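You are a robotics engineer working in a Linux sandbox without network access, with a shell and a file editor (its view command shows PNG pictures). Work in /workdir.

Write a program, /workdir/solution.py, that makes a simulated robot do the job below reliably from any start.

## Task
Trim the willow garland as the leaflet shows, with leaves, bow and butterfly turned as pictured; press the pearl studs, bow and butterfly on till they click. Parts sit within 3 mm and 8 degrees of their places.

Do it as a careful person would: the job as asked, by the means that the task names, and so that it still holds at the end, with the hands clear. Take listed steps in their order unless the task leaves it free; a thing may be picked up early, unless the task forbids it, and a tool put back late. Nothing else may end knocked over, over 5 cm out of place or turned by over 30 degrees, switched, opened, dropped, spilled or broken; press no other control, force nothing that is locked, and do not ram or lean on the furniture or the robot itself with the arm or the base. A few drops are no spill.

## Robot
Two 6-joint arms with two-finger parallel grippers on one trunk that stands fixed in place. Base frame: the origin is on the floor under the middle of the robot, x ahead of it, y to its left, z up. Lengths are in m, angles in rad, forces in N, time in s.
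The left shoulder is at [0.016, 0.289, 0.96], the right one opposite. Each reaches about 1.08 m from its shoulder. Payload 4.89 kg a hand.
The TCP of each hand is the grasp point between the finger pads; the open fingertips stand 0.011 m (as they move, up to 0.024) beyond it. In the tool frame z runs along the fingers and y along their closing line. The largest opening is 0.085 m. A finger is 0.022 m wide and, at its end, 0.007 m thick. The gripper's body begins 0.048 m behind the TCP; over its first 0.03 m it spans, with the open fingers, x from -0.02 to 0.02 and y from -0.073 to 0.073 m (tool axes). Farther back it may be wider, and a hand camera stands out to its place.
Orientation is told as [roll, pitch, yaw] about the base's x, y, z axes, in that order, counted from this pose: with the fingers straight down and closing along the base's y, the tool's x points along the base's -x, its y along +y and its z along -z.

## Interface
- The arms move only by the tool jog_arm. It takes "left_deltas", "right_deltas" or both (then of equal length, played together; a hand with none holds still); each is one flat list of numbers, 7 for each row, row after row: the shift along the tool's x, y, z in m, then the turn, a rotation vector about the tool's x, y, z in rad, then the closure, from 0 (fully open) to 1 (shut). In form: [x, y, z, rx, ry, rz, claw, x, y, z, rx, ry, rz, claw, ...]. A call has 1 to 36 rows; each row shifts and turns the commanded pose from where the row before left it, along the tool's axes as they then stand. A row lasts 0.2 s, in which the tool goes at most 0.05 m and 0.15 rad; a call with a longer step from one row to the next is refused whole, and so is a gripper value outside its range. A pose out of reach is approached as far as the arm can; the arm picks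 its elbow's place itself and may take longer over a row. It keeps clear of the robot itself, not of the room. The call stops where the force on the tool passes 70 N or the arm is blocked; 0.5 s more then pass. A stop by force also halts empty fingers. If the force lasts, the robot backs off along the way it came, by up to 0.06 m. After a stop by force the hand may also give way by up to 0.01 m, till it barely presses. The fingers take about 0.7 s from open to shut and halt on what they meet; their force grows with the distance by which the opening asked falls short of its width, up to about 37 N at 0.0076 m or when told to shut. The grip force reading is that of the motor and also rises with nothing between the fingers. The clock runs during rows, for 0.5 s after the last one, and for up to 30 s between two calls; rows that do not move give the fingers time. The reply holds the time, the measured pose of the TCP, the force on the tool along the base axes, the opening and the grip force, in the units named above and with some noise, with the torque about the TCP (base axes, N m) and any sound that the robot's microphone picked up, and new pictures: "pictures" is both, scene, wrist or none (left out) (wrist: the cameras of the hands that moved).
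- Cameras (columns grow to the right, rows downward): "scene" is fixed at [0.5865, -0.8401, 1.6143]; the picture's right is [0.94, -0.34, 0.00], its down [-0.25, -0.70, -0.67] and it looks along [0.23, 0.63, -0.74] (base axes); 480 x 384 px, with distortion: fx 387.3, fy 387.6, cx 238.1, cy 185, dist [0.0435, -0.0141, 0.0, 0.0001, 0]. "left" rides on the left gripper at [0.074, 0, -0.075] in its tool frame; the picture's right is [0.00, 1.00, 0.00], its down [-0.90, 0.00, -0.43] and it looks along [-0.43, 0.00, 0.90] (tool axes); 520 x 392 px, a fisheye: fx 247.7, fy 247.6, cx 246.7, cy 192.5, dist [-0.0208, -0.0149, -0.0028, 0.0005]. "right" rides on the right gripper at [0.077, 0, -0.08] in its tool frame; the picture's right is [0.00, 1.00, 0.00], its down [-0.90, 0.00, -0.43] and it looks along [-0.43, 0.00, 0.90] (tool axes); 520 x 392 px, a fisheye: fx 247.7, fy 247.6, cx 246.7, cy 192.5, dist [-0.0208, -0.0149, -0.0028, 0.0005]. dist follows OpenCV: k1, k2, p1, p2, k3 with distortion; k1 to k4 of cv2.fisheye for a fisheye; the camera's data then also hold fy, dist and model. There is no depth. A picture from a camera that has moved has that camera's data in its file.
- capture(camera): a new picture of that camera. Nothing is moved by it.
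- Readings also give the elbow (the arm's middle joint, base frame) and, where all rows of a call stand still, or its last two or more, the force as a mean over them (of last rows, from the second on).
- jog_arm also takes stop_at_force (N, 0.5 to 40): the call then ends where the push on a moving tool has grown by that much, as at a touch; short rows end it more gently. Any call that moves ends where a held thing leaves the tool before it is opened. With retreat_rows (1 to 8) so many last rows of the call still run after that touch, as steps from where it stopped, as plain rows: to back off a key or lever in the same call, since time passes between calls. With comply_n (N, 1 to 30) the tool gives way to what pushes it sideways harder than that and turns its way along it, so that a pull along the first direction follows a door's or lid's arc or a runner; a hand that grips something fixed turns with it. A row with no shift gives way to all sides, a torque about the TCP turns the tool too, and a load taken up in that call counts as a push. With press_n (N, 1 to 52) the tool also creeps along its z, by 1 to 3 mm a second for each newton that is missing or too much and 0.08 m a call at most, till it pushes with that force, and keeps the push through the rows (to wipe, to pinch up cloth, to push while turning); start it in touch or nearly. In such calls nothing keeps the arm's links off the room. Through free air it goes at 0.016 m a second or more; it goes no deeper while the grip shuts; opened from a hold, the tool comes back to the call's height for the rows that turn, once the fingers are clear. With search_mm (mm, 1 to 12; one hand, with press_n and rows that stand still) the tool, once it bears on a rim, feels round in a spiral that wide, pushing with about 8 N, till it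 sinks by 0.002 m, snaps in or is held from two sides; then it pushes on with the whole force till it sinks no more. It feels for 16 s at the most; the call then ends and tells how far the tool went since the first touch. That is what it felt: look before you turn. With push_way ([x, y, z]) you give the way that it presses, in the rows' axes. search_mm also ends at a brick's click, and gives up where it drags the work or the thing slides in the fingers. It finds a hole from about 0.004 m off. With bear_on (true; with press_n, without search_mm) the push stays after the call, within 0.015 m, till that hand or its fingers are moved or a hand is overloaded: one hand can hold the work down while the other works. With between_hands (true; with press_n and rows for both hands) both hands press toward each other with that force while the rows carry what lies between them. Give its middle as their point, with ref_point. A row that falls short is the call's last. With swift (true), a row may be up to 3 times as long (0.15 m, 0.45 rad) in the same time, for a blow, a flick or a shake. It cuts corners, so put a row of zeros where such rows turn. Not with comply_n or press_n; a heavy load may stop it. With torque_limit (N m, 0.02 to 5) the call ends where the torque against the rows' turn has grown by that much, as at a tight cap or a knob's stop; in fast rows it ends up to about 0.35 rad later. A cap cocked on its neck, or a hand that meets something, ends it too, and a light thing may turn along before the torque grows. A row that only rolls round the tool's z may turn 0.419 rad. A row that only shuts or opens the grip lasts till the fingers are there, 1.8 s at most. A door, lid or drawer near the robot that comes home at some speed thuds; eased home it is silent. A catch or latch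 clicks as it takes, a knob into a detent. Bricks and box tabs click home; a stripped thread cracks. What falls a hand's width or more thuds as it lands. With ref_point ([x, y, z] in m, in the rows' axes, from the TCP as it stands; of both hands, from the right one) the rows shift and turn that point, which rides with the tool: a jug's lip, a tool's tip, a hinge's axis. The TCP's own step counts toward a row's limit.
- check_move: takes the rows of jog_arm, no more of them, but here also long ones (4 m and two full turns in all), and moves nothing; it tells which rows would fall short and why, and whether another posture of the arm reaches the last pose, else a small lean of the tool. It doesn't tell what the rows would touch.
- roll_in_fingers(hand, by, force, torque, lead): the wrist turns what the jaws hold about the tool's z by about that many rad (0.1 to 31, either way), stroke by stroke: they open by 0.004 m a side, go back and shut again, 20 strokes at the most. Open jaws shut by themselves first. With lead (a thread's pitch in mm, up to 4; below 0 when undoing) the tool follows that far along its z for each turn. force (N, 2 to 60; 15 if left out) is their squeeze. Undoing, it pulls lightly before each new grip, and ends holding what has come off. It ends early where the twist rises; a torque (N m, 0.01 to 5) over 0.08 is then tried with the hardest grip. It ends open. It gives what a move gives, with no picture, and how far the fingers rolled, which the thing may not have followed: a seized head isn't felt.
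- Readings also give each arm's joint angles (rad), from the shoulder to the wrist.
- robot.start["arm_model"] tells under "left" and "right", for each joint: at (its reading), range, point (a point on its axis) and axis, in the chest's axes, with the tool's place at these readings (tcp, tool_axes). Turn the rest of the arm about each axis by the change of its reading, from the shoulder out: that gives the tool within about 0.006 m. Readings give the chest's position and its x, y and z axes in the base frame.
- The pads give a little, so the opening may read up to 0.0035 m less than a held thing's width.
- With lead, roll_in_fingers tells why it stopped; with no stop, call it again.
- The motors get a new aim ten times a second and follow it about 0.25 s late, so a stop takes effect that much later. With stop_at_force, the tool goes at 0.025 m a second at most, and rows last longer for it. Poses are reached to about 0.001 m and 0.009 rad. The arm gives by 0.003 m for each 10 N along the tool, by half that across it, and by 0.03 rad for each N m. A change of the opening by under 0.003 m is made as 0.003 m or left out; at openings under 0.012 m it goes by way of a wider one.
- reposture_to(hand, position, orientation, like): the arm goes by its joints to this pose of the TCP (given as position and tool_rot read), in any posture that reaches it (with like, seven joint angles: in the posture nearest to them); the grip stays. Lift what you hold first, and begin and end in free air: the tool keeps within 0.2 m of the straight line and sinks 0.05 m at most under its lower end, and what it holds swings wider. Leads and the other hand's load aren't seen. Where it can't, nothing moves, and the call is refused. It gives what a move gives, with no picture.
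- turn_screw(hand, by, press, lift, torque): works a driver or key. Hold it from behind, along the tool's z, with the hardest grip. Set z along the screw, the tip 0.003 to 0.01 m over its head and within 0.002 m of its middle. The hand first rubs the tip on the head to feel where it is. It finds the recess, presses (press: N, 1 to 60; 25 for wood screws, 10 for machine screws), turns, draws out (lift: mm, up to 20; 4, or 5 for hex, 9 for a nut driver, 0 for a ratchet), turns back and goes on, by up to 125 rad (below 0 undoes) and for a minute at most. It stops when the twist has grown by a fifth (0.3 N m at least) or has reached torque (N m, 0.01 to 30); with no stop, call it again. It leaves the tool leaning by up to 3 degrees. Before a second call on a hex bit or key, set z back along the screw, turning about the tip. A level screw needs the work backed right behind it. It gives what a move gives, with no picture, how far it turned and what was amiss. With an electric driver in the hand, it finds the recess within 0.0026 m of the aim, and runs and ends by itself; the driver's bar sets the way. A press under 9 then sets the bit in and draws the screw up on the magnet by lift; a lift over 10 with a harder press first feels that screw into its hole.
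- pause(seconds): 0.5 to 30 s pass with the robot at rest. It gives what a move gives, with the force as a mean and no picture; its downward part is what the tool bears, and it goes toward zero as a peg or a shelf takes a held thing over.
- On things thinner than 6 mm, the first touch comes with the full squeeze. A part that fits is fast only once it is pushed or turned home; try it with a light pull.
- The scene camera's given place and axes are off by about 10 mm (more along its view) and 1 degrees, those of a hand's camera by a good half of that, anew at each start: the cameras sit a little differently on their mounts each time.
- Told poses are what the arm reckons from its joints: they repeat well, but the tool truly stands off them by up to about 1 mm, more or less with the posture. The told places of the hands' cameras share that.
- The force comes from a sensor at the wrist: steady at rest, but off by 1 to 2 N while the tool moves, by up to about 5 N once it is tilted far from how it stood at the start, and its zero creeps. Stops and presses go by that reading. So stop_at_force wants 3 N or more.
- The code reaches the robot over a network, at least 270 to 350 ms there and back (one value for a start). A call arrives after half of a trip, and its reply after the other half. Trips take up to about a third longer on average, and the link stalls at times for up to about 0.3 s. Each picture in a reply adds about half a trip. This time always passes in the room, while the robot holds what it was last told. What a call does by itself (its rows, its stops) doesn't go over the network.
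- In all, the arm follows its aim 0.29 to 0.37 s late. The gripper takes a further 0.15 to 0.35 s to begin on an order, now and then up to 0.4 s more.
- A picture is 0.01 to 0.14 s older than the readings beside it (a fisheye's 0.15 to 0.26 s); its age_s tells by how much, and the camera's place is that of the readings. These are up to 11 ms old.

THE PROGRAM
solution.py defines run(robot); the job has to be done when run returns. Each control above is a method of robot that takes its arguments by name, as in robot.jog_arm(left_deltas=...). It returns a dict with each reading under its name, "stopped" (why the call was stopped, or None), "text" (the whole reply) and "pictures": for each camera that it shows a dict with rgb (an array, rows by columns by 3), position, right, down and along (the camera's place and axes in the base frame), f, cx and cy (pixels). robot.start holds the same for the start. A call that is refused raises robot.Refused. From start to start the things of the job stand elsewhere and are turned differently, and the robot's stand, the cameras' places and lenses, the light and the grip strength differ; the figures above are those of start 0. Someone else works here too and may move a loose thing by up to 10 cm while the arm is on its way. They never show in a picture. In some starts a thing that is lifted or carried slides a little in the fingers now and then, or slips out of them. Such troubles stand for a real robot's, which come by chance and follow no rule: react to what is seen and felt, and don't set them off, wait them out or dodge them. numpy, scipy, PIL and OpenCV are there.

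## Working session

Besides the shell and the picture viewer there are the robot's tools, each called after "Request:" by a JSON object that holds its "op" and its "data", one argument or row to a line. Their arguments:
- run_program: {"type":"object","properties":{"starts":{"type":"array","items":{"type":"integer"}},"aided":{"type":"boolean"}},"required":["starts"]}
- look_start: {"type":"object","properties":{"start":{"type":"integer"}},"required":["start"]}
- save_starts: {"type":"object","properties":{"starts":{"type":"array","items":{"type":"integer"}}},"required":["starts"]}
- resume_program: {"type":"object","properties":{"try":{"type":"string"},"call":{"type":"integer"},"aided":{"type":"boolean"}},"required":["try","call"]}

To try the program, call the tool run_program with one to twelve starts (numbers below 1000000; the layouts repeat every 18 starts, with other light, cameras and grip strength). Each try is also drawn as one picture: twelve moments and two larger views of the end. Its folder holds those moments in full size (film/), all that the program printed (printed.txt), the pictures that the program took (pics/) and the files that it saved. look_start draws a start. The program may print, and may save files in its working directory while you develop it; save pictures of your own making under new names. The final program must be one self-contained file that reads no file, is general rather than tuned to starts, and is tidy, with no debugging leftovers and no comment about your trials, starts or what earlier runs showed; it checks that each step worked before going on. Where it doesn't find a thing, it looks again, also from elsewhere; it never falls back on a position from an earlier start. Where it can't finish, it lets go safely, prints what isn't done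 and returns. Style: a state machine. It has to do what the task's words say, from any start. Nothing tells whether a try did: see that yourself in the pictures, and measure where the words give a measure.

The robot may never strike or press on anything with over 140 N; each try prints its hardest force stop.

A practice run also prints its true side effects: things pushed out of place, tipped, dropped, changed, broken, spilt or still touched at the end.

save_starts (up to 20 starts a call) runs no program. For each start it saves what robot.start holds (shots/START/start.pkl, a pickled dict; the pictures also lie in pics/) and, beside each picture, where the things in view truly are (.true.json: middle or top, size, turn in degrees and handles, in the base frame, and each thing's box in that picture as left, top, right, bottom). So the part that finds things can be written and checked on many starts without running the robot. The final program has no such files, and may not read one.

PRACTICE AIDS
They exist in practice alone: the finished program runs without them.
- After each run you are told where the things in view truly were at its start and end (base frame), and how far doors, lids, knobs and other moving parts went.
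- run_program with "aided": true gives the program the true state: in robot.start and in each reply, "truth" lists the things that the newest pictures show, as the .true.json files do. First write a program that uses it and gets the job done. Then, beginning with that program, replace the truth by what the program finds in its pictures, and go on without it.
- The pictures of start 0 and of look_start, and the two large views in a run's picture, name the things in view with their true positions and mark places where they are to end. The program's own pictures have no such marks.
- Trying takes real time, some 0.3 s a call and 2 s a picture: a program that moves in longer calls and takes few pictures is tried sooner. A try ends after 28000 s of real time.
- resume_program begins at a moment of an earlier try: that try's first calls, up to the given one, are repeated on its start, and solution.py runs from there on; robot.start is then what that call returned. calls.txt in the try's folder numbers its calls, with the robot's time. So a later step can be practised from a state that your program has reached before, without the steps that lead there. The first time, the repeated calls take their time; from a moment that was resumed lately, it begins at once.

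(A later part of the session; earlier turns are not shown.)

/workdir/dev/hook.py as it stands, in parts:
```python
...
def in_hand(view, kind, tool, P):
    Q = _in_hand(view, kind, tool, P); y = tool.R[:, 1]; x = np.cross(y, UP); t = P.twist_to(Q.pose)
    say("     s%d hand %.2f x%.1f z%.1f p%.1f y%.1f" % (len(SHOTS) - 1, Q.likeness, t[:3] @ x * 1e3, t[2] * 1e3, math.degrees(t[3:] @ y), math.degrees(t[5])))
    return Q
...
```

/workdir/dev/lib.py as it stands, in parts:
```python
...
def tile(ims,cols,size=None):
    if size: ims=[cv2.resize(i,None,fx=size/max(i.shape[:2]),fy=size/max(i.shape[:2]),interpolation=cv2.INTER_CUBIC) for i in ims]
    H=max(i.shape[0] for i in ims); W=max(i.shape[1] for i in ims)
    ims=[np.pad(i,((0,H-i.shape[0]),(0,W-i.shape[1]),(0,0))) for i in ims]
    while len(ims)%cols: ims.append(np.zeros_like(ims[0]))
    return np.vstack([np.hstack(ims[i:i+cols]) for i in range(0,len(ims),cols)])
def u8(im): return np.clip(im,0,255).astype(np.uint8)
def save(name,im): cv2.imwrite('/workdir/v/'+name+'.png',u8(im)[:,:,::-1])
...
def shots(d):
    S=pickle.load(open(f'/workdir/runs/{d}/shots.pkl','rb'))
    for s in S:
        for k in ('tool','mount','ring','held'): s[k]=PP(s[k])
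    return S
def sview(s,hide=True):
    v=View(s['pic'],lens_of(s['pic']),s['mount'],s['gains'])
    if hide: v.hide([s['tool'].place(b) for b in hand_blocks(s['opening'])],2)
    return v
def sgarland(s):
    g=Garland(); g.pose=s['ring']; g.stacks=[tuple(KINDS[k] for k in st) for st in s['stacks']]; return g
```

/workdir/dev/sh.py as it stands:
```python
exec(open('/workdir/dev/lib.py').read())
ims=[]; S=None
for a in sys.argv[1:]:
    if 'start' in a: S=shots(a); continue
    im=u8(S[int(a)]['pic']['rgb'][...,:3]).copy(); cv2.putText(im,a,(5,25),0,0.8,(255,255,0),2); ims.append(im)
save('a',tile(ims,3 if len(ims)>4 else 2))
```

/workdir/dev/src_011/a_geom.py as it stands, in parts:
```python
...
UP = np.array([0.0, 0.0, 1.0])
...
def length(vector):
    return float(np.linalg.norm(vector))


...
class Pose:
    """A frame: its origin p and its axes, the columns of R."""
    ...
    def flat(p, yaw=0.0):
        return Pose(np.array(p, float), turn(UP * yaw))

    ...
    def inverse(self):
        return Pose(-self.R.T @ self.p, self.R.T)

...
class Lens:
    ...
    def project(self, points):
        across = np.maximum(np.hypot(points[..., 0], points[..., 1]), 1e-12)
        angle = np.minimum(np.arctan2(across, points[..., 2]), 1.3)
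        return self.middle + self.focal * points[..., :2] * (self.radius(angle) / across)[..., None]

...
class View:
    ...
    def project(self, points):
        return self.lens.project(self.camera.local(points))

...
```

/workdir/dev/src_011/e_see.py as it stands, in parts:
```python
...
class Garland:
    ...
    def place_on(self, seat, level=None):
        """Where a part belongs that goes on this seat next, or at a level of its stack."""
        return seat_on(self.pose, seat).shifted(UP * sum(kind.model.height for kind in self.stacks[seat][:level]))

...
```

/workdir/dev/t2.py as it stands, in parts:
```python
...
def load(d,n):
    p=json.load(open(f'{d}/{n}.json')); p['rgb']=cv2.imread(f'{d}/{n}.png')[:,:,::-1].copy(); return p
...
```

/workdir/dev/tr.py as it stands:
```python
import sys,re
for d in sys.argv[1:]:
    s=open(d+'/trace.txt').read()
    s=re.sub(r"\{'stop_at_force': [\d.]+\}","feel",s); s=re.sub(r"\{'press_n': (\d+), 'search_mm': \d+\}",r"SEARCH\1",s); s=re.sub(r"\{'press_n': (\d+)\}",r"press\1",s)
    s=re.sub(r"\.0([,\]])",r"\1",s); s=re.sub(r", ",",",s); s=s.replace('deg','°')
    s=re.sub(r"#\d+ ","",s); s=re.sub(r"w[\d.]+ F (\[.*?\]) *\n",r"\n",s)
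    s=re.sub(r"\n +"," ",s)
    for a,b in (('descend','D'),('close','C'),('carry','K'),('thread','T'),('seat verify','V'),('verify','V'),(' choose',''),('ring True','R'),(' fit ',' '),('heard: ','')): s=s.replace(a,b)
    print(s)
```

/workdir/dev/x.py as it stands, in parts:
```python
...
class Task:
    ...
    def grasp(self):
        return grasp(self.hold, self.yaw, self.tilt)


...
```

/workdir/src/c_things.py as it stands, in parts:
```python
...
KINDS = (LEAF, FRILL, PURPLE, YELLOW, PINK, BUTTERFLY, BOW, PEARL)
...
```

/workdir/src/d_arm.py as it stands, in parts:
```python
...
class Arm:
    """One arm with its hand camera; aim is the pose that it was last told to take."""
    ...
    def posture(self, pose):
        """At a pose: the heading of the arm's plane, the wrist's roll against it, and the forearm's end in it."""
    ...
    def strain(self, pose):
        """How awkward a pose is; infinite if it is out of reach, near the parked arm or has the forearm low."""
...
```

```bash
cd /workdir; for n in 56 63 69 59 62; do echo "#### $n"; python dev/tr.py runs/014_start$n | grep -A3 "HALT" | cut -c1-700 | head -9; done
```

```text
#### 56
== 849s right butterfly (991.8,-246.7) seat 0 yaw 350 tilt 14 spin 0  cost 1.2 s121 0.95 (0.4,0.2) 0.0° D feel z34.8  s122 0.95 (0,-0.2) 0.2° C K s123 hand 0.97 x1.0 z-0.1 p-2.1 y0.6 s123 R 3 (0.2,-2.3) 0.2° T feel h7.5 (0.7,0.5) w15.5 F [2,1,-1] touch press8 h0.8 (0.5,-0.1)  seat press5 h0.8 (0.5,-0.0)  press16 h0.7 (0.6,-0.0)  press25 h-2.1 (0.7,-0.0) w15.5 F [-5,-2,24]  snap V HALT the pose is out of reach z102.2 w25.5 (926.8,-43.1) !! the arm could not go on (the pose is out of reach) back_off
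== 888s right butterfly (992.2,-246.6) seat 0 yaw 20 tilt 14 spin 0  cost 1.4 !! the butterfly is not where it was search_near s128 R 4 (-2.1,0.5) -0.0° s125-128 sought 10s survey s129-134 sought 10s s135-140 sought 17s !! no butterfly was found within reach survey s141-154 sought 13s s155-168 sought 11s !! no butterfly was found within reach give_up finish report
end 1088s

#### 63
== 595s right pearl stud (947.7,-148.5) seat 7 yaw 0 tilt 8 spin 50  cost 0.7 s85 0.97 (-0.9,-1.0) 0.0° D feel z28.0  s86 0.63 (0.8,0.0) 0.0° C K s87 hand 1.00 x3.6 z0.0 p0.0 y0.0 s87 R 5 (1.2,-0.7) 0.1° T feel h8.7 (-0.4,0.5) w14.8 F [-1,0,1] touch press8 h8.7 (-0.2,0.5)  SEARCH8 h0.3 (-4.3,-1.1) w14.8 F [-0,0,1] sank seat press5 h0.3 (-4.3,-1.2)  press16 h-1.3 (-3.1,-0.6)  press25 h-3.2 (-2.6,-0.5)  press32 h-4.9 (-2.2,-0.5)  thumb HALT the pose is out of reach z98.3 w23.9 (868.5,-88.8) !! the arm could not go on (the pose is out of reach) back_off
== 640s right pearl stud (949.5,-148.6) seat 7 yaw 330 tilt 8 spin -280  cost 0.8 s88 0.65 (0.7,-1.4) 0.0° !! the pearl stud is not where it was search_near s92 R 5 (2.7,-1.3) 0.5° s89-92 sought [lying pearl stud 0.87 (876.9,-89.7) z54 lean31 yaw-156] 9s
== 655s right lying pearl stud (876.9,-89.7) seat None yaw 135 tilt -28 spin 0 to (797,-26.7) yaw-175 lean0 cost 1.0 s93 0.96 (-3.5,-1.5) -37.9° !! the lying pearl stud has moved
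== 667s right lying pearl stud (873.4,-91.3) seat None yaw 135 tilt -28 spin 0 to (797,-26.7) yaw-175 lean0 cost 1.0 s94 0.95 (-2.4,1.3) -38.0° !! the lying pearl stud has moved
== 670s right lying pearl stud (871,-90.0) seat None yaw 315 tilt 28 spin 0 to (876.8,-235.6) yaw165 lean0 cost 1.1 s95 0.90 (3.3,0.0) 10.0° D feel z81.2  s96 0.35 (-0.1,-0.7) 1.9° C set_down HALT stopped in row 11 (right hand): the force on the tool passed its limit at 87 N (the readings are from after the stop); the commanded pose is now the measured one z86.8 w14.4 (881.7,-243.5) !! the arm could not go on (stopped in row 11 (right hand): the force on the tool passed its limit at 8 back_off put_back set_down feel h-0.1 (-0.8,1.6) w14.4 F [-1,0,2] touch !! the lying pearl stud had to be set straight search_near s100 ring False 8 (0,0.0) 0.0° s97-100 sought [pearl stud 0.84 (852.1,-94.5) z0
== 732s left pearl stud (859.2,301.2) seat 1 yaw 0 tilt 0 spin 290  cost 0.0 s101 0.98 (-0.4,0.2) 0.0° D feel z26.8  s102 0.90 (0.8,0.2) 0.0° C K s103 hand 1.00 x0.4 z0.0 p0.0 y0.0 s103 ring False 5 (0,0.0) 0.0° !! the ring is not where it was give_up feel h0.1 (0.5,-1.2) w14.8 F [-0,0,1] touch finish report
end 759s

#### 69
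== 666s left pearl stud (954.6,198.9) seat 1 yaw 350 tilt 8 spin -60  cost 0.6 s93 0.97 (-0.9,0.1) 0.0° D feel z26.9  s94 0.50 (0.5,-0.1) 0.0° C K s95 hand 1.00 x-0.3 z0.0 p0.0 y0.0 s95 R 5 (0.9,0.1) -0.2° T feel h7.1 (0.2,0.4) w14.7 F [0,1,1] touch press8 h1.4 (0.3,0.3)  seat press5 h1.5 (0.3,0.2)  press16 h1.2 (0.4,0.1)  press25 h-0.1 (0.3,0.3) w14.7 F [-7,4,25]  snap V HALT the pose is out of reach z102.7 w23.5 (884.4,29.1) !! the arm could not go on (the pose is out of reach) back_off
== 703s left pearl stud (831.8,371.6) seat 3 yaw 10 tilt 0 spin 180  cost 0.0 s96 0.97 (-0.6,-0.4) 0.0° D feel z27.6  s97 0.85 (0.3,-0.0) 0.0° C K s98 hand 1.00 x-0.3 z0.0 p0.0 y0.0 s98 R 4 (-0,-0.1) -0.2° T feel h8.7 (-0.2,-0.3) w14.7 F [-1,1,1] touch press8 h8.7 (-0,-0.3)  SEARCH8 h1.5 (0.9,1.4) w14.7 F [-0,1,2] sank seat press5 h1.4 (1,1.3)  press16 h1.1 (1,1.3)  press25 h0.2 (0.6,1.4) w14.7 F [-7,4,24]  snap V s99 ring False 1 (0,0.0) 0.0° s99 0.98 (0.2,-0.3) 0.0° judge
== 752s left pearl stud (906.9,363.4) seat 2 yaw 10 tilt 0 spin 230  cost 0.0 s100 0.98 (-0.8,-0.8) 0.0° D feel z27.3  s101 0.75 (0.6,0.2) 0.0° C K s102 hand 1.00 x0.3 z0.0 p0.0 y0.0 s102 R 5 (1.6,0.2) -0.3° T feel h8.4 (0,-0.1) w14.7 F [-1,2,2] touch press8 h8.4 (0.1,-0.1)  SEARCH8 h2.2 (-0.1,-0.2) w14.7 F [0,1,2] sank seat press5 h2.2 (-0.1,-0.2)  press16 h1.9 (0,-0.1)  press25 h0.7 (-0,0.2) w14.7 F [-7,3,25]  snap V s103 R 6 (0,0.1) -0.2° s103 0.86 (1.5,-0.5) 0.0° judge
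== 788s left pearl stud (955.1,198.7) seat 1 yaw 320 tilt 8 spin -30  cost 0.7 !! the pearl stud is not where it was search_near s108 R 4 (0.1,-0.3) 0.1° s105-108 sought [pearl stud 0.94 (890.8,26.9) z55 lean3 yaw0] 7s judge !! the pearl stud is not home thumb press5 z100.5  press25 z95.8  press40 z95.6  HALT the pose is out of reach z96.2 w0.0 (886.3,26.8) !! the arm could not go on (the pose is out of reach) back_off judge
== 827s left bow (880.1,252.3) seat 4 yaw 150 tilt 0 spin 0  cost 0.0 s109 0.96 (-0.5,-0.1) -0.0° D feel z35.4  s110 0.96 (0.4,0.2) 0.1° C K s111 hand 0.96 x0.4 z0.0 p0.2 y0.0 s111 R 4 (-0.4,-0.3) -0.2° T feel h8.5 (-0.9,-0.2) w19.9 F [-1,1,2] touch press8 h3.4 (0.3,-0.1)  seat press5 h0.7 (0,-0.3)  press16 h0.5 (0.4,-0.5)  press25 h-0.6 (0.5,-0.2) w19.9 F [-4,4,25]  snap V s112 R 3 (-0,-0.0) 0.0° s112 0.93 (0.2,-0.2) -0.1° judge
== 868s right butterfly (1005,-501.6) seat None yaw 260 tilt 14 spin 0 to (820,-447.9) yaw60 lean0 cost 1.5 s113 0.86 (-0.1,-0.2) -0.0° D feel z35.4  s114 0.86 (-0.1,-0.0) 0.1° C set_down feel h-0.0 (-0.5,-0.2) w15.5 F [1,-0,2] touch
== 888s right butterfly (820,-447.9) seat 0 yaw 350 tilt 14 spin 0  cost 1.3 s115 0.91 (-0.1,0.2) 0.2° D feel z35.1  s116 0.92 (-0.1,-0.0) 0.0° C K s117 hand 0.96 x1.2 z-0.5 p-2.4 y0.3 s117 R 3 (0,-1.5) 0.5° T feel h3.5 (0.2,0.1)  seat press5 h0.9 (0.8,0.3)  press16 h0.7 (1,0.3)  press25 h-0.5 (0.8,0.2) w15.5 F [-6,-4,24]  snap V s118 R 3 (0.7,-0.0) 0.2° s118 0.68 (0.7,0.0) 0.7° judge finish report
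#### 59
== 844s left bow (811.5,177.4) seat 4 yaw 230 tilt 0 spin 0  cost 0.4 s111 0.96 (0.1,0.4) -0.1° D feel z35.2  s112 0.95 (0.3,-0.7) -0.0° C K s113 hand 0.95 x0.4 z0.0 p-0.0 y0.1 s113 R 5 (0.5,1.4) 0.2° T feel h3.8 (0.9,0.6)  seat press5 h1.0 (1.2,0.0)  press16 h0.8 (1.1,-0.0)  press25 h0.6 (1.1,-0.1)  press32 h-0.9 (1,0.4) w19.6 F [-8,6,32]  snap V HALT the pose is out of reach z101.9 w29.2 (684.4,-112.3) !! the arm could not go on (the pose is out of reach) back_off
== 887s left bow (812,176.2) seat 4 yaw 200 tilt 0 spin 0  cost 0.4 !! the bow is not where it was search_near s118 R 7 (1.1,-0.5) 0.1° s115-118 sought 0s survey s119-132 sought [bow 0.92 (686.2,-112.8) z34 lean1 yaw-178] 12s judge !! the bow is not home thumb press5 z81.5  press25 z78.1  press40 z78.0  HALT the pose is out of reach z97.0 w0.0 (686.2,-113.9) !! the arm could not go on (the pose is out of reach) back_off judge finish report
end 976s

#### 62
== 563s right pearl stud (950,-164.1) seat 7 yaw 0 tilt 8 spin 50  cost 0.7 s83 0.95 (-1.2,-0.7) 0.0° D feel z28.3  s84 0.54 (0.5,0.0) 0.0° C K s85 hand 1.00 x4.3 z0.0 p0.0 y0.0 s85 R 5 (0.6,-0.2) -0.0° T feel h8.9 (-0.3,-0.2) w14.8 F [-0,-0,0] touch press8 h8.9 (-0.3,-0.3)  SEARCH8 h0.0 (-4.3,-2.2) w14.8 F [-1,-0,1] sank seat press5 h-0.0 (-4.4,-2.0)  press16 h-1.3 (-3.3,-2.2)  press25 h-1.4 (-3,-2.1)  press32 h-4.9 (-2,-2.0)  thumb HALT the pose is out of reach z99.0 w24.4 (873.9,-89.6) !! the arm could not go on (the pose is out of reach) back_off
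== 608s right pearl stud (951.1,-164.8) seat 7 yaw 50 tilt 8 spin 0  cost 0.8 !! the pearl stud is not where it was search_near s90 R 5 (3.8,-1.9) 0.5° s87-90 sought [lying pearl stud 0.87 (885.4,-89.7) z57 lean31 yaw46] 8s
== 621s right lying pearl stud (885.4,-89.7) seat None yaw 255 tilt -28 spin 0 to (804.7,-25.7) yaw-155 lean0 cost 1.1 s91 0.72 (0.2,0.2) -4.4° D feel z83.8  s92 0.57 (0,2.1) 5.2° C set_down feel h1.5 (0.3,-0.5) w14.8 F [-0,-1,0] touch !! the lying pearl stud had to be set straight search_near s96 R 8 (1.6,-0.3) 0.1° s93-96 sought [pearl stud 0.96 (807.3,-34.1) z0 lean0 yaw0] 6s
== 666s right pearl stud (807.3,-34.1) seat 7 yaw 90 tilt 0 spin -40  cost 0.2 s97 0.93 (-0,-1.4) 0.0° D feel z26.6  s98 0.45 (0.2,1.9) 0.0° C K s99 hand 1.00 x-2.6 z0.0 p0.0 y0.0 s99 R 5 (-0,-0.2) -0.0° T feel h8.8 (-0,0.8) w14.4 F [-1,-0,1] touch press8 h8.8 (-0,0.7)  SEARCH8 h1.8 (-0.3,-1.4) w14.4 F [-0,-0,0] sank seat press5 h1.7 (-0.1,-1.2)  press16 h0.8 (-0.5,-1.1) w14.4 F [-5,-2,16]  snap V s100 R 5 (-0.4,-0.3) -0.1° s100 0.94 (0.5,-0.1) 0.0° judge
```

```bash
cd /workdir; for n in 43 66 68 62; do echo "#### $n"; python dev/tr.py runs/014_start$n | grep "butterfly" | cut -c1-420 | head -4; done; for n in 43 67 70 59; do python dev/tr.py runs/014_start$n | grep "did not come" | cut -c1-420; done
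```

```text
#### 43
== 767s right butterfly (713.7,-359.8) seat 0 yaw 340 tilt 8 spin 0  cost 1.2 s105 0.68 (-0.3,1.8) -0.3° D feel z34.3  s106 0.62 (-0.2,-0.2) 0.1° C K s107 hand 0.95 x0.8 z-0.1 p-2.7 y-0.7 s107 R 4 (0.5,-0.0) 0.1° !! the butterfly sits badly in the fingers put_back set_down feel h-0.0 (0.7,-0.4) w15.5 F [1,0,0] touch search_near s111 R 5 (0.2,0.3) 0.1° s108-111 sought [butterfly 0.87 (714.3,-359.2) z0 lean0 yaw119] 18
== 810s right butterfly (714.3,-359.2) seat 0 yaw 340 tilt 8 spin 0  cost 1.2 s112 0.70 (-0.4,1.0) -0.1° D feel z34.8  s113 0.64 (0.1,-0.0) 0.2° C K s114 hand 0.95 x0.9 z-0.6 p-2.5 y-0.5 s114 R 4 (-0.4,0.1) -0.1° !! the butterfly sits badly in the fingers put_back set_down feel h0.3 (0,-0.5)  search_near s118 R 5 (0.8,0.1) 0.1° s115-118 sought [butterfly 0.87 (713.9,-358.3) z0 lean0 yaw116] 19s
== 869s right butterfly (713.9,-358.3) seat 0 yaw 340 tilt 8 spin 0  cost 1.2 s119 0.67 (-0.6,1.1) -0.1° D feel z33.9  s120 0.66 (0.1,-0.2) 0.1° C K s121 hand 0.66 x0.0 z0.2 p-2.4 y-0.8 s121 R 4 (-0.3,-0.4) -0.1° !! the butterfly sits badly in the fingers put_back set_down feel h0.1 (-0.3,0.1) w15.5 F [0,-0,0] touch search_near s125 R 5 (0.2,0.4) 0.1° s122-125 sought [butterfly 0.87 (713.2,-356.7) z0 lean0 yaw116] 18
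== 931s right butterfly (713.2,-356.7) seat 0 yaw 340 tilt 8 spin 0  cost 1.2 s126 0.69 (-0.3,1.0) -0.0° D feel z33.7  s127 0.66 (0,-0.1) 0.1° C K s128 hand 0.96 x0.8 z-0.2 p-2.6 y-0.6 s128 R 4 (-0.7,0.0) -0.0° !! the butterfly sits badly in the fingers put_back set_down feel h-0.1 (0,0.6) w15.5 F [1,0,0] touch search_near s132 R 5 (0.6,-0.1) 0.1° s129-132 sought [butterfly 0.87 (713.7,-355.4) z0 lean0 yaw116] 18s
#### 66
== 795s right butterfly (849.5,-415.8) seat 0 yaw 330 tilt 0 spin 0  cost 0.3 s106 0.93 (0.4,-0.2) 0.0° D feel z33.0  s107 0.92 (-0.2,-0.1) 0.2° C K s108 hand 0.97 x0.4 z0.1 p-2.4 y0.3 s108 R 3 (-0.7,-0.5) 0.9° !! the butterfly sits badly in the fingers put_back set_down feel h0.3 (-0.3,0.8) w15.8 F [1,1,0] touch search_near s112 R 4 (-2.8,1.8) 0.0° s109-112 sought [butterfly 0.88 (847.5,-414.2) z0 lean0 yaw54] 9s
== 830s right butterfly (847.5,-414.2) seat 0 yaw 330 tilt 0 spin 0  cost 0.2 s113 0.94 (0,0.6) -0.0° D feel z33.0  s114 0.94 (-0.1,0.1) 0.1° C K s115 hand 0.96 x0.5 z0.1 p-1.9 y-0.0 s115 R 3 (3,-2.1) -0.0° !! the butterfly sits badly in the fingers put_back set_down feel h0.0 (0.4,1.0) w15.8 F [0,0,0] touch search_near s119 R 4 (-3,1.3) 0.0° s116-119 sought [butterfly 0.90 (847.6,-412.7) z0 lean0 yaw54] 9s
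== 873s right butterfly (847.6,-412.7) seat 0 yaw 330 tilt 0 spin 0  cost 0.2 s120 0.95 (0.3,-0.1) 0.1° D feel z32.5  s121 0.95 (0,0.0) 0.1° C K s122 hand 0.96 x-0.1 z0.0 p0.1 y0.5 s122 R 3 (2.5,-1.0) 0.0° T feel h7.9 (0,-0.1) w15.8 F [0,-0,-2] touch press8 h1.0 (0.1,0.1)  seat press5 h1.0 (0.1,0.1)  press16 h0.9 (0.3,0.2)  press25 h-0.2 (0.2,-0.1) w15.8 F [-5,-1,24]  snap V s123 R 4 (1.3,0.3) -0.2° s123 0.72 (0,-0.0
#### 68
== 741s right butterfly (960.2,-169.9) seat None yaw 240 tilt 8 spin 0 to (922.4,-227.7) yaw100 lean0 cost 1.3 s101 0.94 (0.2,-0.0) -0.2° D feel z34.2  s102 0.93 (0.1,0.1) 0.1° C set_down feel h-0.1 (1.1,-0.3) w16.0 F [-1,-1,1] touch
== 762s right butterfly (922.4,-227.7) seat 0 yaw 10 tilt 8 spin 0  cost 1.2 s103 0.89 (-0.1,0.8) -0.1° D feel z33.6  s104 0.65 (-0.1,-0.1) -0.2° C K s105 hand 0.97 x1.0 z-0.0 p-2.4 y-0.1 s105 R 4 (-0.7,-0.2) -0.1° !! the butterfly sits badly in the fingers put_back set_down feel h0.2 (-0.5,-0.3)  search_near s109 R 5 (0.1,0.1) 0.0° s106-109 sought [butterfly 0.91 (922.1,-229.2) z0 lean0 yaw98] 18s
== 801s right butterfly (922.1,-229.2) seat 0 yaw 10 tilt 8 spin 0  cost 1.2 s110 0.89 (-0.3,0.9) 0.4° D feel z33.6  s111 0.69 (-0.2,-0.1) -0.2° C K s112 hand 0.97 x0.9 z-0.1 p-2.3 y-0.3 s112 R 4 (-0.1,-0.3) -0.0° !! the butterfly sits badly in the fingers put_back set_down feel h-0.2 (0.7,0.5)  search_near s116 R 5 (0.3,0.1) 0.0° s113-116 sought [butterfly 0.92 (922.7,-229.7) z0 lean0 yaw97] 18s
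== 857s right butterfly (922.7,-229.7) seat 0 yaw 10 tilt 8 spin 0  cost 1.2 s117 0.86 (-0.4,0.7) 0.3° D feel z33.8  s118 0.69 (-0.1,-0.1) -0.2° C K s119 hand 0.97 x1.0 z-0.4 p-2.1 y0.0 s119 R 4 (-0.1,0.8) -0.5° !! the butterfly sits badly in the fingers put_back set_down feel h0.5 (0.8,-0.4)  search_near s123 R 5 (0.3,-0.8) 0.4° s120-123 sought [butterfly 0.92 (922.7,-231.2) z0 lean0 yaw97] 19s
#### 62
== 844s right butterfly (914.4,-369.6) seat 0 yaw 0 tilt 8 spin 0  cost 1.1 s117 0.89 (-0.1,0.3) 0.2° D feel z33.7  s118 0.81 (-0.1,0.1) -0.1° C K s119 hand 0.97 x1.5 z-0.1 p-4.4 y0.1 s119 R 4 (0,-0.1) 0.3° !! the butterfly sits badly in the fingers put_back set_down feel h1.2 (0.5,0.0) w16.0 F [-1,0,0] touch search_near s123 R 3 (-1.3,0.5) -0.1° s120-123 sought [butterfly 0.92 (914.4,-370.6) z0 lean0 yaw89] 9s
== 881s right butterfly (914.4,-370.6) seat 0 yaw 0 tilt 8 spin 0  cost 1.1 s124 0.89 (-0.2,0.5) 0.2° D feel z33.5  s125 0.80 (-0.1,-0.1) -0.0° C K s126 hand 0.96 x1.2 z-0.0 p-3.8 y-0.2 s126 R 4 (1.4,-1.0) 0.1° !! the butterfly sits badly in the fingers put_back set_down feel h1.1 (-0.2,-0.4) w16.0 F [-1,-0,1] touch search_near s130 R 3 (-1.4,0.8) -0.1° s127-130 sought [butterfly 0.92 (915.1,-371.2) z0 lean0 yaw89] 8
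== 928s right butterfly (915.1,-371.2) seat 0 yaw 0 tilt 8 spin 0  cost 1.1 s131 0.90 (-0.4,0.1) 0.2° D feel z33.5  s132 0.83 (-0.1,0.0) -0.0° C K s133 hand 0.96 x1.6 z-0.1 p-4.3 y0.1 s133 R 4 (1.2,-0.8) 0.1° !! the butterfly sits badly in the fingers put_back set_down feel h1.0 (-0.1,0.1) w16.0 F [-1,-0,1] touch search_near s137 R 3 (-1.5,1.0) 0.1° s134-137 sought [butterfly 0.92 (915.5,-371.9) z0 lean0 yaw88] 8s
== 974s right butterfly (915.5,-371.9) seat 0 yaw 0 tilt 8 spin 0  cost 1.1 s138 0.90 (-0,0.1) 0.3° D feel z33.5  s139 0.80 (-0.2,-0.1) -0.1° C K s140 hand 0.96 x1.4 z-0.2 p-4.6 y-0.0 s140 R 4 (1.6,-0.8) -0.0° !! the butterfly sits badly in the fingers put_back set_down feel h1.6 (-0,-0.4) w16.0 F [-0,1,0] touch search_near s144 R 3 (-1.5,0.2) -0.0° s141-144 sought [butterfly 0.92 (916.5,-373.0) z0 lean0 yaw88] 10s
== 330s right lace frill (769.8,-435.0) seat 6 yaw 350 tilt 0 spin -260  cost 0.0 s47 0.89 (0.3,-0.3) 0.0° D feel z29.1  s48 -0.03 (0,-0.0) 0.0° !! the fingers did not come down round the lace frill search_near s52 R 2 (1.1,0.2) 0.0° s49-52 sought [lace frill 0.87 (765.8,-497.5) z0 lean0 yaw10] 9s
== 380s right purple flower (855.3,-271.6) seat 7 yaw 0 tilt 0 spin 60  cost 0.0 s55 0.95 (-0.1,0.3) -0.1° D feel z25.2  s56 0.00 (0,0.0) 0.0° !! the fingers did not come down round the purple flower search_near s60 R 6 (-0.9,-0.0) 0.1° s57-60 sought [purple flower 0.95 (837.6,-216.6) z0 lean0 yaw58] 2s
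== 458s right purple flower (951.3,-182.1) seat 7 yaw 60 tilt 8 spin 0  cost 0.7 s77 0.95 (-0.1,0.3) 0.2° D feel z23.7  s78 -0.17 (0,0.0) -0.1° !! the fingers did not come down round the purple flower search_near s82 R 4 (-0.6,-1.8) 0.0° s79-82 sought [purple flower 0.95 (963,-134.1) z0 lean0 yaw32] 2s
== 161s right leaf pair (719.5,204.3) seat 1 yaw 0 tilt 8 spin 0  cost 0.7 s27 0.97 (-0.4,-0.3) -0.1° D feel z26.9  s28 0.00 (0,0.0) -0.0° !! the fingers did not come down round the leaf pair search_near s32 R 4 (-0.1,-0.1) -0.2° s29-32 sought [leaf pair 0.97 (661.9,135.8) z0 lean0 yaw33] 13s
```

```bash
cd /workdir; cat > dev/t29.py <<'E'
exec(open('/workdir/dev/lib.py').read())
S=shots('014_start65')
print([(KINDS[s['task']['kind']].name[:4],round(1000*(s['tool'].p[2]-s['ring'].p[2]+0.034))) for s in S if s['state']=='verify'])
for d,i in (('014_start66',108),('014_start68',105),('014_start62',119),('014_start43',107)):
    S=shots(d); s=S[i]; t=s['task']; kind=KINDS[t['kind']]; v=sview(s); g=sgarland(s)
    class R: start=pickle.load(open(f'/workdir/shots/0/start.pkl','rb'))
    a=Arm(R,s['hand']); p=in_hand(v,kind,s['tool'],s['tool']@s['held']); held=s['tool'].inverse()@p.pose
    slide=grasp(kind.holds[0],t['yaw'],t['tilt'])@held
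    P=(g.place_on(t['seat'])@Pose.flat([0,0,0.03],math.radians(t['spin'])))@held.inverse()
    b,r,j=a.posture(P); print(d,slide.p*1000,slide.lean,b,r,length(j),a.strain(P),P.p,P.R[:,2],'held0',(grasp(kind.holds[0],t['yaw'],t['tilt'])@s['held']).p*1000)
E
python dev/t29.py; python dev/tr.py runs/014_start71 | tail -3 | cut -c1-700; python dev/sh.py 014_start63 85 86 87 014_start62 83 84 85
```

```text
[('leaf', 118), ('leaf', 117), ('leaf', 118), ('leaf', 118), ('lace', 118), ('lace', 118), ('yell', 118), ('purp', 119), ('pink', 118), ('yell', 117), ('purp', 119), ('pink', 118), ('pear', 109), ('pear', 110), ('pear', 110), ('pear', 110), ('pear', 110), ('pear', 109), ('bow', 105), ('butt', 103)]
014_start66 [-0.172 -0.713  0.12 ] 0.03988984340939642 0.23973471473698477 -0.5481917919741429 0.816142954755524 inf [ 0.9   -0.072  0.836] [-0.039  0.008 -0.999] held0 [-0.125  0.072 -0.01 ]
014_start68 [ 1.041 -0.361  0.351] 0.03723704142180377 0.3103352005091293 -0.05076918634997802 0.8152166033305611 inf [ 0.907 -0.008  0.838] [ 0.098  0.028 -0.995] held0 [-0.02  -0.004  0.366]
014_start62 [1.895 0.667 0.545] 0.07382145106057246 0.3103636831544574 -0.15681387577789263 0.8250422265569004 inf [ 0.908 -0.011  0.838] [ 0.066  0.006 -0.998] held0 [0.345 0.    0.612]
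014_start43 [ 0.848  0.543 -0.178] 0.04942381303176862 0.33237900594675646 -0.47981998124726166 0.8157614931377978 inf [ 0.896 -0.001  0.839] [ 0.089 -0.017 -0.996] held0 [-0.155  0.057 -0.103]
== 368s left lace frill (671.3,330.5) seat 2 yaw 0 tilt 0 spin 240  cost 0.0 s70 0.89 (0.4,0.3) -0.1° D feel z29.0  s71 0.77 (0.8,0.2) 0.0° C K s72 hand 0.89 x0.1 z0.0 p-0.2 y0.2 s72 R 5 (0.6,0.9) 0.1° T feel h20.6 (0.5,-0.2) w19.5 F [0,0,-1] touch press8 h3.7 (0.8,-0.4)  V s73 R 4 (-0.2,-0.4) -0.1° s73 0.88 (-0.2,0.4) 1.4° judge !! no lace frill was found within reach survey s74-79 sought 1s s80-85 sought 1s !! no lace frill was found within reach survey s86-99 sought 2s s100-113 sought 10s !! no lace frill was found within reach survey s114-119 sought 1s s120-125 sought 1s !! no lace frill was found within reach give_up finish report
end 576s
```

View /workdir/v/a.png

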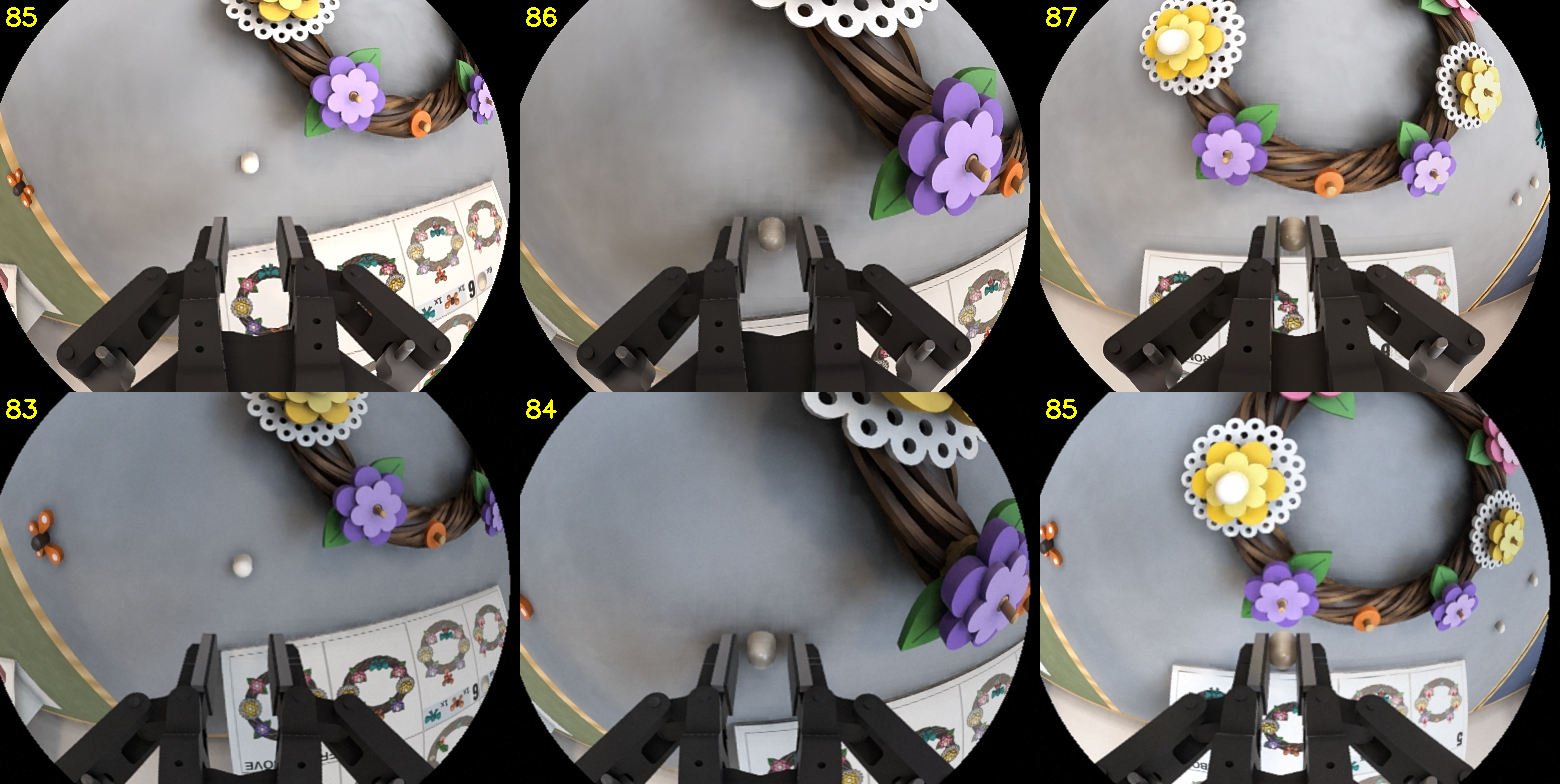

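```bash
cd /workdir; cat > dev/t30.py <<'E'
import re,glob,sys
for d in sorted(glob.glob('runs/01[04]_start*'))+sorted(glob.glob('runs/00[89]_start*')):
    try: s=open(d+'/trace.txt').read()
    except: continue
    for blk in s.split('== ')[1:]:
        name=re.match(r'\d+s (\w+) (.*?) \(',blk).group(2)
        m=re.search(r's(\d+) hand ([\d.]+) x(\S+) z(\S+) p(\S+) y(\S+)',blk)
        if m and (abs(float(m[3]))>1.7 or abs(float(m[4]))>1.5 or abs(float(m[6]))>3):
            ev=re.findall(r"(search_mm|snap)",blk); last=re.findall(r"h(\S+) (\(\S+\))",blk)
            print(d[5:],name,m[0],ev,last[-1:] )
E
python dev/t30.py; sed -n 95,287p src/b_fit.py
```

```text
010_start36 leaf pair s33 hand 0.96 x-2.5 z2.7 p4.9 y-0.1 ['search_mm'] [('2.1', '(0.2,0.7)')]
010_start36 pearl stud s88 hand 1.00 x-2.7 z0.0 p0.0 y0.0 ['search_mm', 'snap'] [('0.3', '(-3.0,0.6)')]
010_start37 lace frill s67 hand 0.81 x-0.0 z0.0 p-0.0 y-6.3 [] [('0.5', '(-0.1,-0.4)')]
010_start40 lace frill s47 hand 0.87 x-0.2 z0.0 p0.3 y-8.4 [] [('-0.4', '(-0.3,0.2)')]
010_start41 lace frill s47 hand 0.90 x0.2 z0.0 p0.1 y7.1 [] [('0.1', '(-0.4,-0.0)')]
010_start44 yellow flower s51 hand 0.96 x3.7 z-0.3 p1.9 y0.4 [] [('0.4', '(-0.4,-0.0)')]
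010_start44 yellow flower s69 hand 0.93 x-2.5 z0.0 p0.0 y-0.4 [] [('0.6', '(-0.2,0.4)')]
010_start46 leaf pair s27 hand 0.98 x2.2 z0.0 p-0.2 y-0.2 [] [('0.1', '(0.1,-0.1)')]
010_start46 bow s105 hand 0.94 x-1.5 z2.8 p0.5 y-0.6 ['snap'] [('2.8', '(0.2,0.6)')]
010_start47 lace frill s43 hand 0.85 x0.2 z0.0 p-0.1 y-6.7 [] [('0.3', '(-0.5,0.2)')]
014_start43 lace frill s45 hand 0.86 x0.2 z0.0 p0.1 y-5.7 [] [('0.1', '(0.1,-0.4)')]
014_start43 lace frill s55 hand 0.88 x0.0 z0.0 p-0.0 y-4.9 [] [('0.2', '(-0.5,0.3)')]
014_start43 butterfly s149 hand 0.95 x0.8 z-0.6 p-1.8 y-4.1 ['snap'] [('-3.3', '(1.0,-0.0)')]
014_start43 bow s153 hand 0.96 x-1.4 z2.8 p-0.2 y-5.2 ['snap'] [('1.1', '(0.6,0.1)')]
014_start62 pearl stud s85 hand 1.00 x4.3 z0.0 p0.0 y0.0 ['search_mm'] [('-4.9', '(-2.0,-2.0)')]
014_start62 pearl stud s99 hand 1.00 x-2.6 z0.0 p0.0 y0.0 ['search_mm', 'snap'] [('0.8', '(-0.5,-1.1)')]
014_start63 pearl stud s87 hand 1.00 x3.6 z0.0 p0.0 y0.0 ['search_mm'] [('-4.9', '(-2.2,-0.5)')]
014_start65 leaf pair s49 hand 0.97 x-1.8 z0.0 p0.2 y0.4 [] [('0.2', '(0.8,-0.7)')]
014_start65 lace frill s57 hand 0.88 x0.2 z0.0 p0.2 y-8.5 [] [('-0.2', '(0.3,0.6)')]
014_start66 purple flower s61 hand 0.96 x-2.7 z0.0 p-0.2 y0.3 [] [('0.6', '(-0.1,0.1)')]
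014_start71 leaf pair s55 hand 0.92 x-0.1 z-1.6 p-5.7 y0.6 [] [('0.1', '(-0.4,-0.4)')]
014_start71 leaf pair s59 hand 0.98 x-3.3 z0.5 p0.6 y-0.0 ['search_mm'] [('0.3', '(0.7,-1.0)')]
class Model:
    """A thing as a stack of layers, lowest first.

    colours gives each face's colour, the ground's first. The thing is sought in pictures by a tint,
    in which its faces have the given shades; a face with no shade is left out of the comparison.
    """

    def __init__(self, *layers, tint=true_colour, shades=None, **colours):
        self.layers, self.tint, self.colours, self.given_shades = layers, tint, colours, shades
        self.faces = list(colours)
        shades = colours if shades is None else {"ground": 0, **shades}
        self.shades = np.array([shades.get(face, 0) for face in self.faces], np.float32)
        self.telling = np.array([face in shades for face in self.faces], np.float32)
        self.height = max(layer.high for layer in layers) * MM
        self.radius = max(layer.radius for layer in layers) * MM
        self.hull = MM * np.array([layer.radius * heading(k * math.pi / 8) + z * UP
                                   for layer in layers for z in (layer.low, layer.high) for k in range(16)])

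    def upside_down(self):
        """The thing turned on its face; layers with no thickness count as holes right through it."""
        top = self.height / MM
        solids = [dataclasses.replace(layer, low=top - layer.high, high=top - layer.low)
                  for layer in reversed(self.layers) if layer.high > layer.low]
        holes = [dataclasses.replace(layer, low=top, high=top) for layer in self.layers if layer.high == layer.low]
        return Model(*solids, *holes, tint=self.tint, shades=self.given_shades, **self.colours)

    def footprint(self):
        """Points spread over its underside."""
        x, y = np.mgrid[-45:46:3, -45:46:3].astype(np.float32)
        inside = np.min([layer.gap(x, y) for layer in self.layers], axis=0) < 0
        return MM * np.dstack([x, y, 0 * x])[inside]

    def cover(self, camera, rays, focal):
        """For each face, the share of each pixel that it covers; camera is in the thing's frame."""
        rays = rays @ camera.R.T.astype(np.float32)
        steep = np.copysign(np.maximum(np.abs(rays[..., 2]), 0.02), rays[..., 2])
        run_x, run_y = rays[..., 0] / steep, rays[..., 1] / steep
        eye = (camera.p / MM).tolist()
        pixel = 1.25 * length(eye) / focal
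        shares = np.zeros((len(self.faces),) + rays.shape[:2], np.float32)
        shares[0] = 1.0
        for layer in self.layers:
            whole, top = (np.clip(0.5 - d / pixel, 0, 1) for d in layer.distances(eye, run_x, run_y))
            shares *= 1 - whole
            shares[self.faces.index(layer.top)] += top
            shares[self.faces.index(layer.side or layer.top)] += whole - top
        return shares


# ---------------------------------------------------------------- fitting a model to pictures

def blurred(image, sigma):
    return cv2.GaussianBlur(image, (0, 0), sigma, borderType=cv2.BORDER_REPLICATE)


def correlation(first, second):
    first, second = ((values - values.mean(axis=0)).ravel() for values in (first, second))
    return float(first @ second / (length(first) * length(second) + 1e-6))


class Patch:
    """The pixels round a thing in one view, compared with a drawing of its model."""

    def __init__(self, view, model, pose, blur):
        self.view, self.model = view, model
        corners = view.project(pose.place(model.hull))
        size = np.array([view.lens.width, view.lens.height])
        margin = 7 + 3 * blur
        u0, v0 = np.clip(corners.min(axis=0) - margin, 0, size - 8).astype(int)
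        u1, v1 = np.clip(corners.max(axis=0) + margin, [u0 + 8, v0 + 8], size).astype(int)
        self.window = (slice(v0, v1), slice(u0, u1))
        self.rays = view.lens.rays[self.window]
        self.seen = (~view.hidden[self.window]).astype(np.float32)
        self.rgb = blurred(view.rgb[self.window], blur) if blur else view.rgb[self.window]
        self.softness = math.hypot(0.65, blur)
        self.reach = 3.0 + 2.0 * blur
        self.trust = self.seen

    def draw(self, pose):
        shares = self.model.cover(pose.inverse() @ self.view.camera, self.rays, float(self.view.lens.focal[0]))
        return np.array([blurred(share, self.softness) for share in shares])

    def paint(self, shares):
        """Each face's colour at each pixel, taken from where the face shows nearby."""
        colours = []
        for share in shares:
            weight = share ** 6 * self.trust
            sums = np.dstack([self.rgb * weight[..., None], weight])
            sums = (blurred(sums, self.reach) + 0.01 * cv2.blur(sums, (31, 31))
                    + 0.002 * sums.mean(axis=(0, 1)))
            colours.append(sums[..., :3] / (sums[..., 3:] + 1e-12))
        colours = np.array(colours)
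        for _ in range(2):
            miss = self.rgb - np.einsum("kvu,kvuc->vuc", shares, colours)
            for share, colour in zip(shares, colours):
                weight = share * self.trust
                sums = blurred(np.dstack([miss * weight[..., None], weight]), 1.5 * self.reach)
                colour += sums[..., :3] / (sums[..., 3:] + 0.01)
        return colours

    def equations(self, pose, twists):
        """The normal equations for a step along the twists."""
        shares = self.draw(pose)
        colours = self.paint(shares)
        self.shares, self.drawn = shares, np.einsum("kvu,kvuc->vuc", shares, colours)
        miss = self.rgb - self.drawn
        slopes = np.array([np.einsum("kvu,kvuc->vuc", self.draw(pose.moved(twist)) - shares, colours)
                           for twist in twists]).reshape(len(twists), -1)
        edges = (shares.max(axis=0) < 0.95) * self.seen
        size = np.square(miss).sum(axis=2)
        self.noise = max(float(np.median(size[edges > 0])) if edges.any() else 0.0, 12.0)
        self.trust = self.seen / (1 + size / (8 * self.noise))
        weighted = slopes * np.repeat(self.trust.ravel(), 3) / self.noise
        return weighted @ slopes.T, weighted @ miss.ravel()

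    def sketch(self, pose):
        """The model's shades, and the pixels on it and just round it by which it is told."""
        shares = self.draw(pose)
        near = cv2.dilate(1 - shares[0], cv2.getStructuringElement(cv2.MORPH_ELLIPSE, (13, 13))) > 0.5
        telling = np.tensordot(shares, self.model.telling, (0, 0)) > 0.8
        return np.tensordot(shares, self.model.shades, (0, 0)), near & telling

    def likeness(self, pose):
        """The correlation of the picture's tint with the model's shades."""
        drawn, near = self.sketch(pose)
        near &= self.seen > 0
        if near.sum() < 30:
            return 0.0
        return correlation(drawn[near], self.view.tinted(self.model.tint)[self.window][near])

    def inner_likeness(self, pose):
        """The correlation of the picture's lightness with the model's, within its outline."""
        shares = self.draw(pose)
        inside = (shares[0] < 0.02) & (self.seen > 0)
        if inside.sum() < 30:
            return 0.0
        drawn = np.tensordot(shares, np.array(list(self.model.colours.values()), np.float32), (0, 0))
        return correlation(drawn[inside].sum(axis=1), self.rgb[inside].sum(axis=1))


SHIFT, TURN = 0.1 * MM, 0.004
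AXES = np.diag([SHIFT] * 3 + [TURN] * 3)


def fit(views, model, pose, twists, slack=None, blurs=(2.0, 0.0)):
    """Moves pose along the twists till the model matches the views.

    slack tells for each twist, in multiples of it, how far the start pose may be off.
    Returns the pose and the last patches.
    """
    twists = np.array(twists)
    stiffness = np.diag(1 / np.square(np.full(len(twists), 100.0) if slack is None else np.array(slack, float)))
    gone = np.zeros(len(twists))
    for blur in blurs:
        patches = [Patch(view, model, pose.moved(gone @ twists), blur) for view in views]
        for _ in range(10):
            terms = [patch.equations(pose.moved(gone @ twists), twists) for patch in patches]
            normal = 0.05 * sum(term[0] for term in terms) + stiffness
            step = np.linalg.solve(normal, 0.05 * sum(term[1] for term in terms) - stiffness @ gone)
            step *= min(1.3, (8 + 8 * blur) / max(np.abs(step).max(), 1e-9))
            gone += step
            if np.abs(step).max() < 0.15 + 0.4 * blur:
                break
    return pose.moved(gone @ twists), patches


def across_sight(view, point):
    """Two twists that shift a point across the camera's line of sight."""
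    sight = unit(point - view.camera.p)
    first = unit(np.cross(sight, view.camera.R[:, 1]))
    return [np.r_[SHIFT * way, 0, 0, 0] for way in (first, np.cross(sight, first))]


def seek(view, model, pose, reach):
    """Slides a drawing of the thing up to reach pixels about; returns the best likeness and pose."""
    patch = Patch(view, model, pose, 0.0)
    drawn, near = patch.sketch(pose)
    if near.sum() < 30:
        return 0.0, pose
    rows, columns = patch.window
    padded = cv2.copyMakeBorder(view.tinted(model.tint), *[reach] * 4, cv2.BORDER_REPLICATE)
    field = padded[rows.start:rows.stop + 2 * reach, columns.start:columns.stop + 2 * reach]
    field, drawn, mask = np.atleast_3d(field), np.atleast_3d(drawn), np.atleast_3d(near).astype(np.float32)
    drawn = (drawn - drawn[near].mean(axis=0)) * mask
    product, spread = 0.0, 0.001 * mask.sum()
    for channel in range(drawn.shape[2]):
        seen = field[..., channel] - field[..., channel].mean()
        product += cv2.matchTemplate(seen, drawn[..., channel], cv2.TM_CCORR)
        spread += (cv2.matchTemplate(seen * seen, mask, cv2.TM_CCORR)
                   - cv2.matchTemplate(seen, mask, cv2.TM_CCORR) ** 2 / mask.sum())
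    _, likeness, _, best = cv2.minMaxLoc(product / (np.sqrt(np.abs(spread)) * length(drawn) + 1e-6))
    return likeness, Pose(view.meet(view.project(pose.p) + best - reach, pose.p[2]), pose.R)
```

```bash
cd /workdir; cat > dev/t31.py <<'E'
exec(open('/workdir/dev/lib.py').read())
out=[]
for d in sorted(glob.glob('runs/01[04]_start*')):
    d=d[5:]; S=shots(d); tr=open('runs/'+d+'/trace.txt').read()
    for i,s in enumerate(S):
        if s['state']=='carry' and s['task']['kind']==7 and s['opening']>0.012:
            blk=tr[tr.index(' s%d hand'%i):]; blk=blk.split('==')[0]
            pre=S[i-1]
            out.append(dict(run=d,i=i,s=s,pre=pre,blk=blk))
pickle.dump(out,open('dev/pearls.pkl','wb')); print(len(out))
ims=[]
for o in out[::3]+[o for o in out if (o['run'],o['i']) in (('010_start36',88),('014_start62',85),('014_start62',99),('014_start63',87))]:
    s=o['s']; v=sview(s); P=s['tool']@s['held']; c=v.project(P.p+UP*0.008).astype(int)
    im=cv2.resize(u8(v.rgb[c[1]-34:c[1]+34,c[0]-24:c[0]+24]),None,fx=2.6,fy=2.6,interpolation=cv2.INTER_CUBIC).copy()
    cv2.putText(im,o['run'][-2:]+':%d'%o['i']+' '+re.search(r'x(\S+)',o['blk'])[1],(2,12),0,0.42,(255,255,0),1); ims.append(im)
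save('a',tile(ims,11))
E
python dev/t31.py
```

```text
125
```

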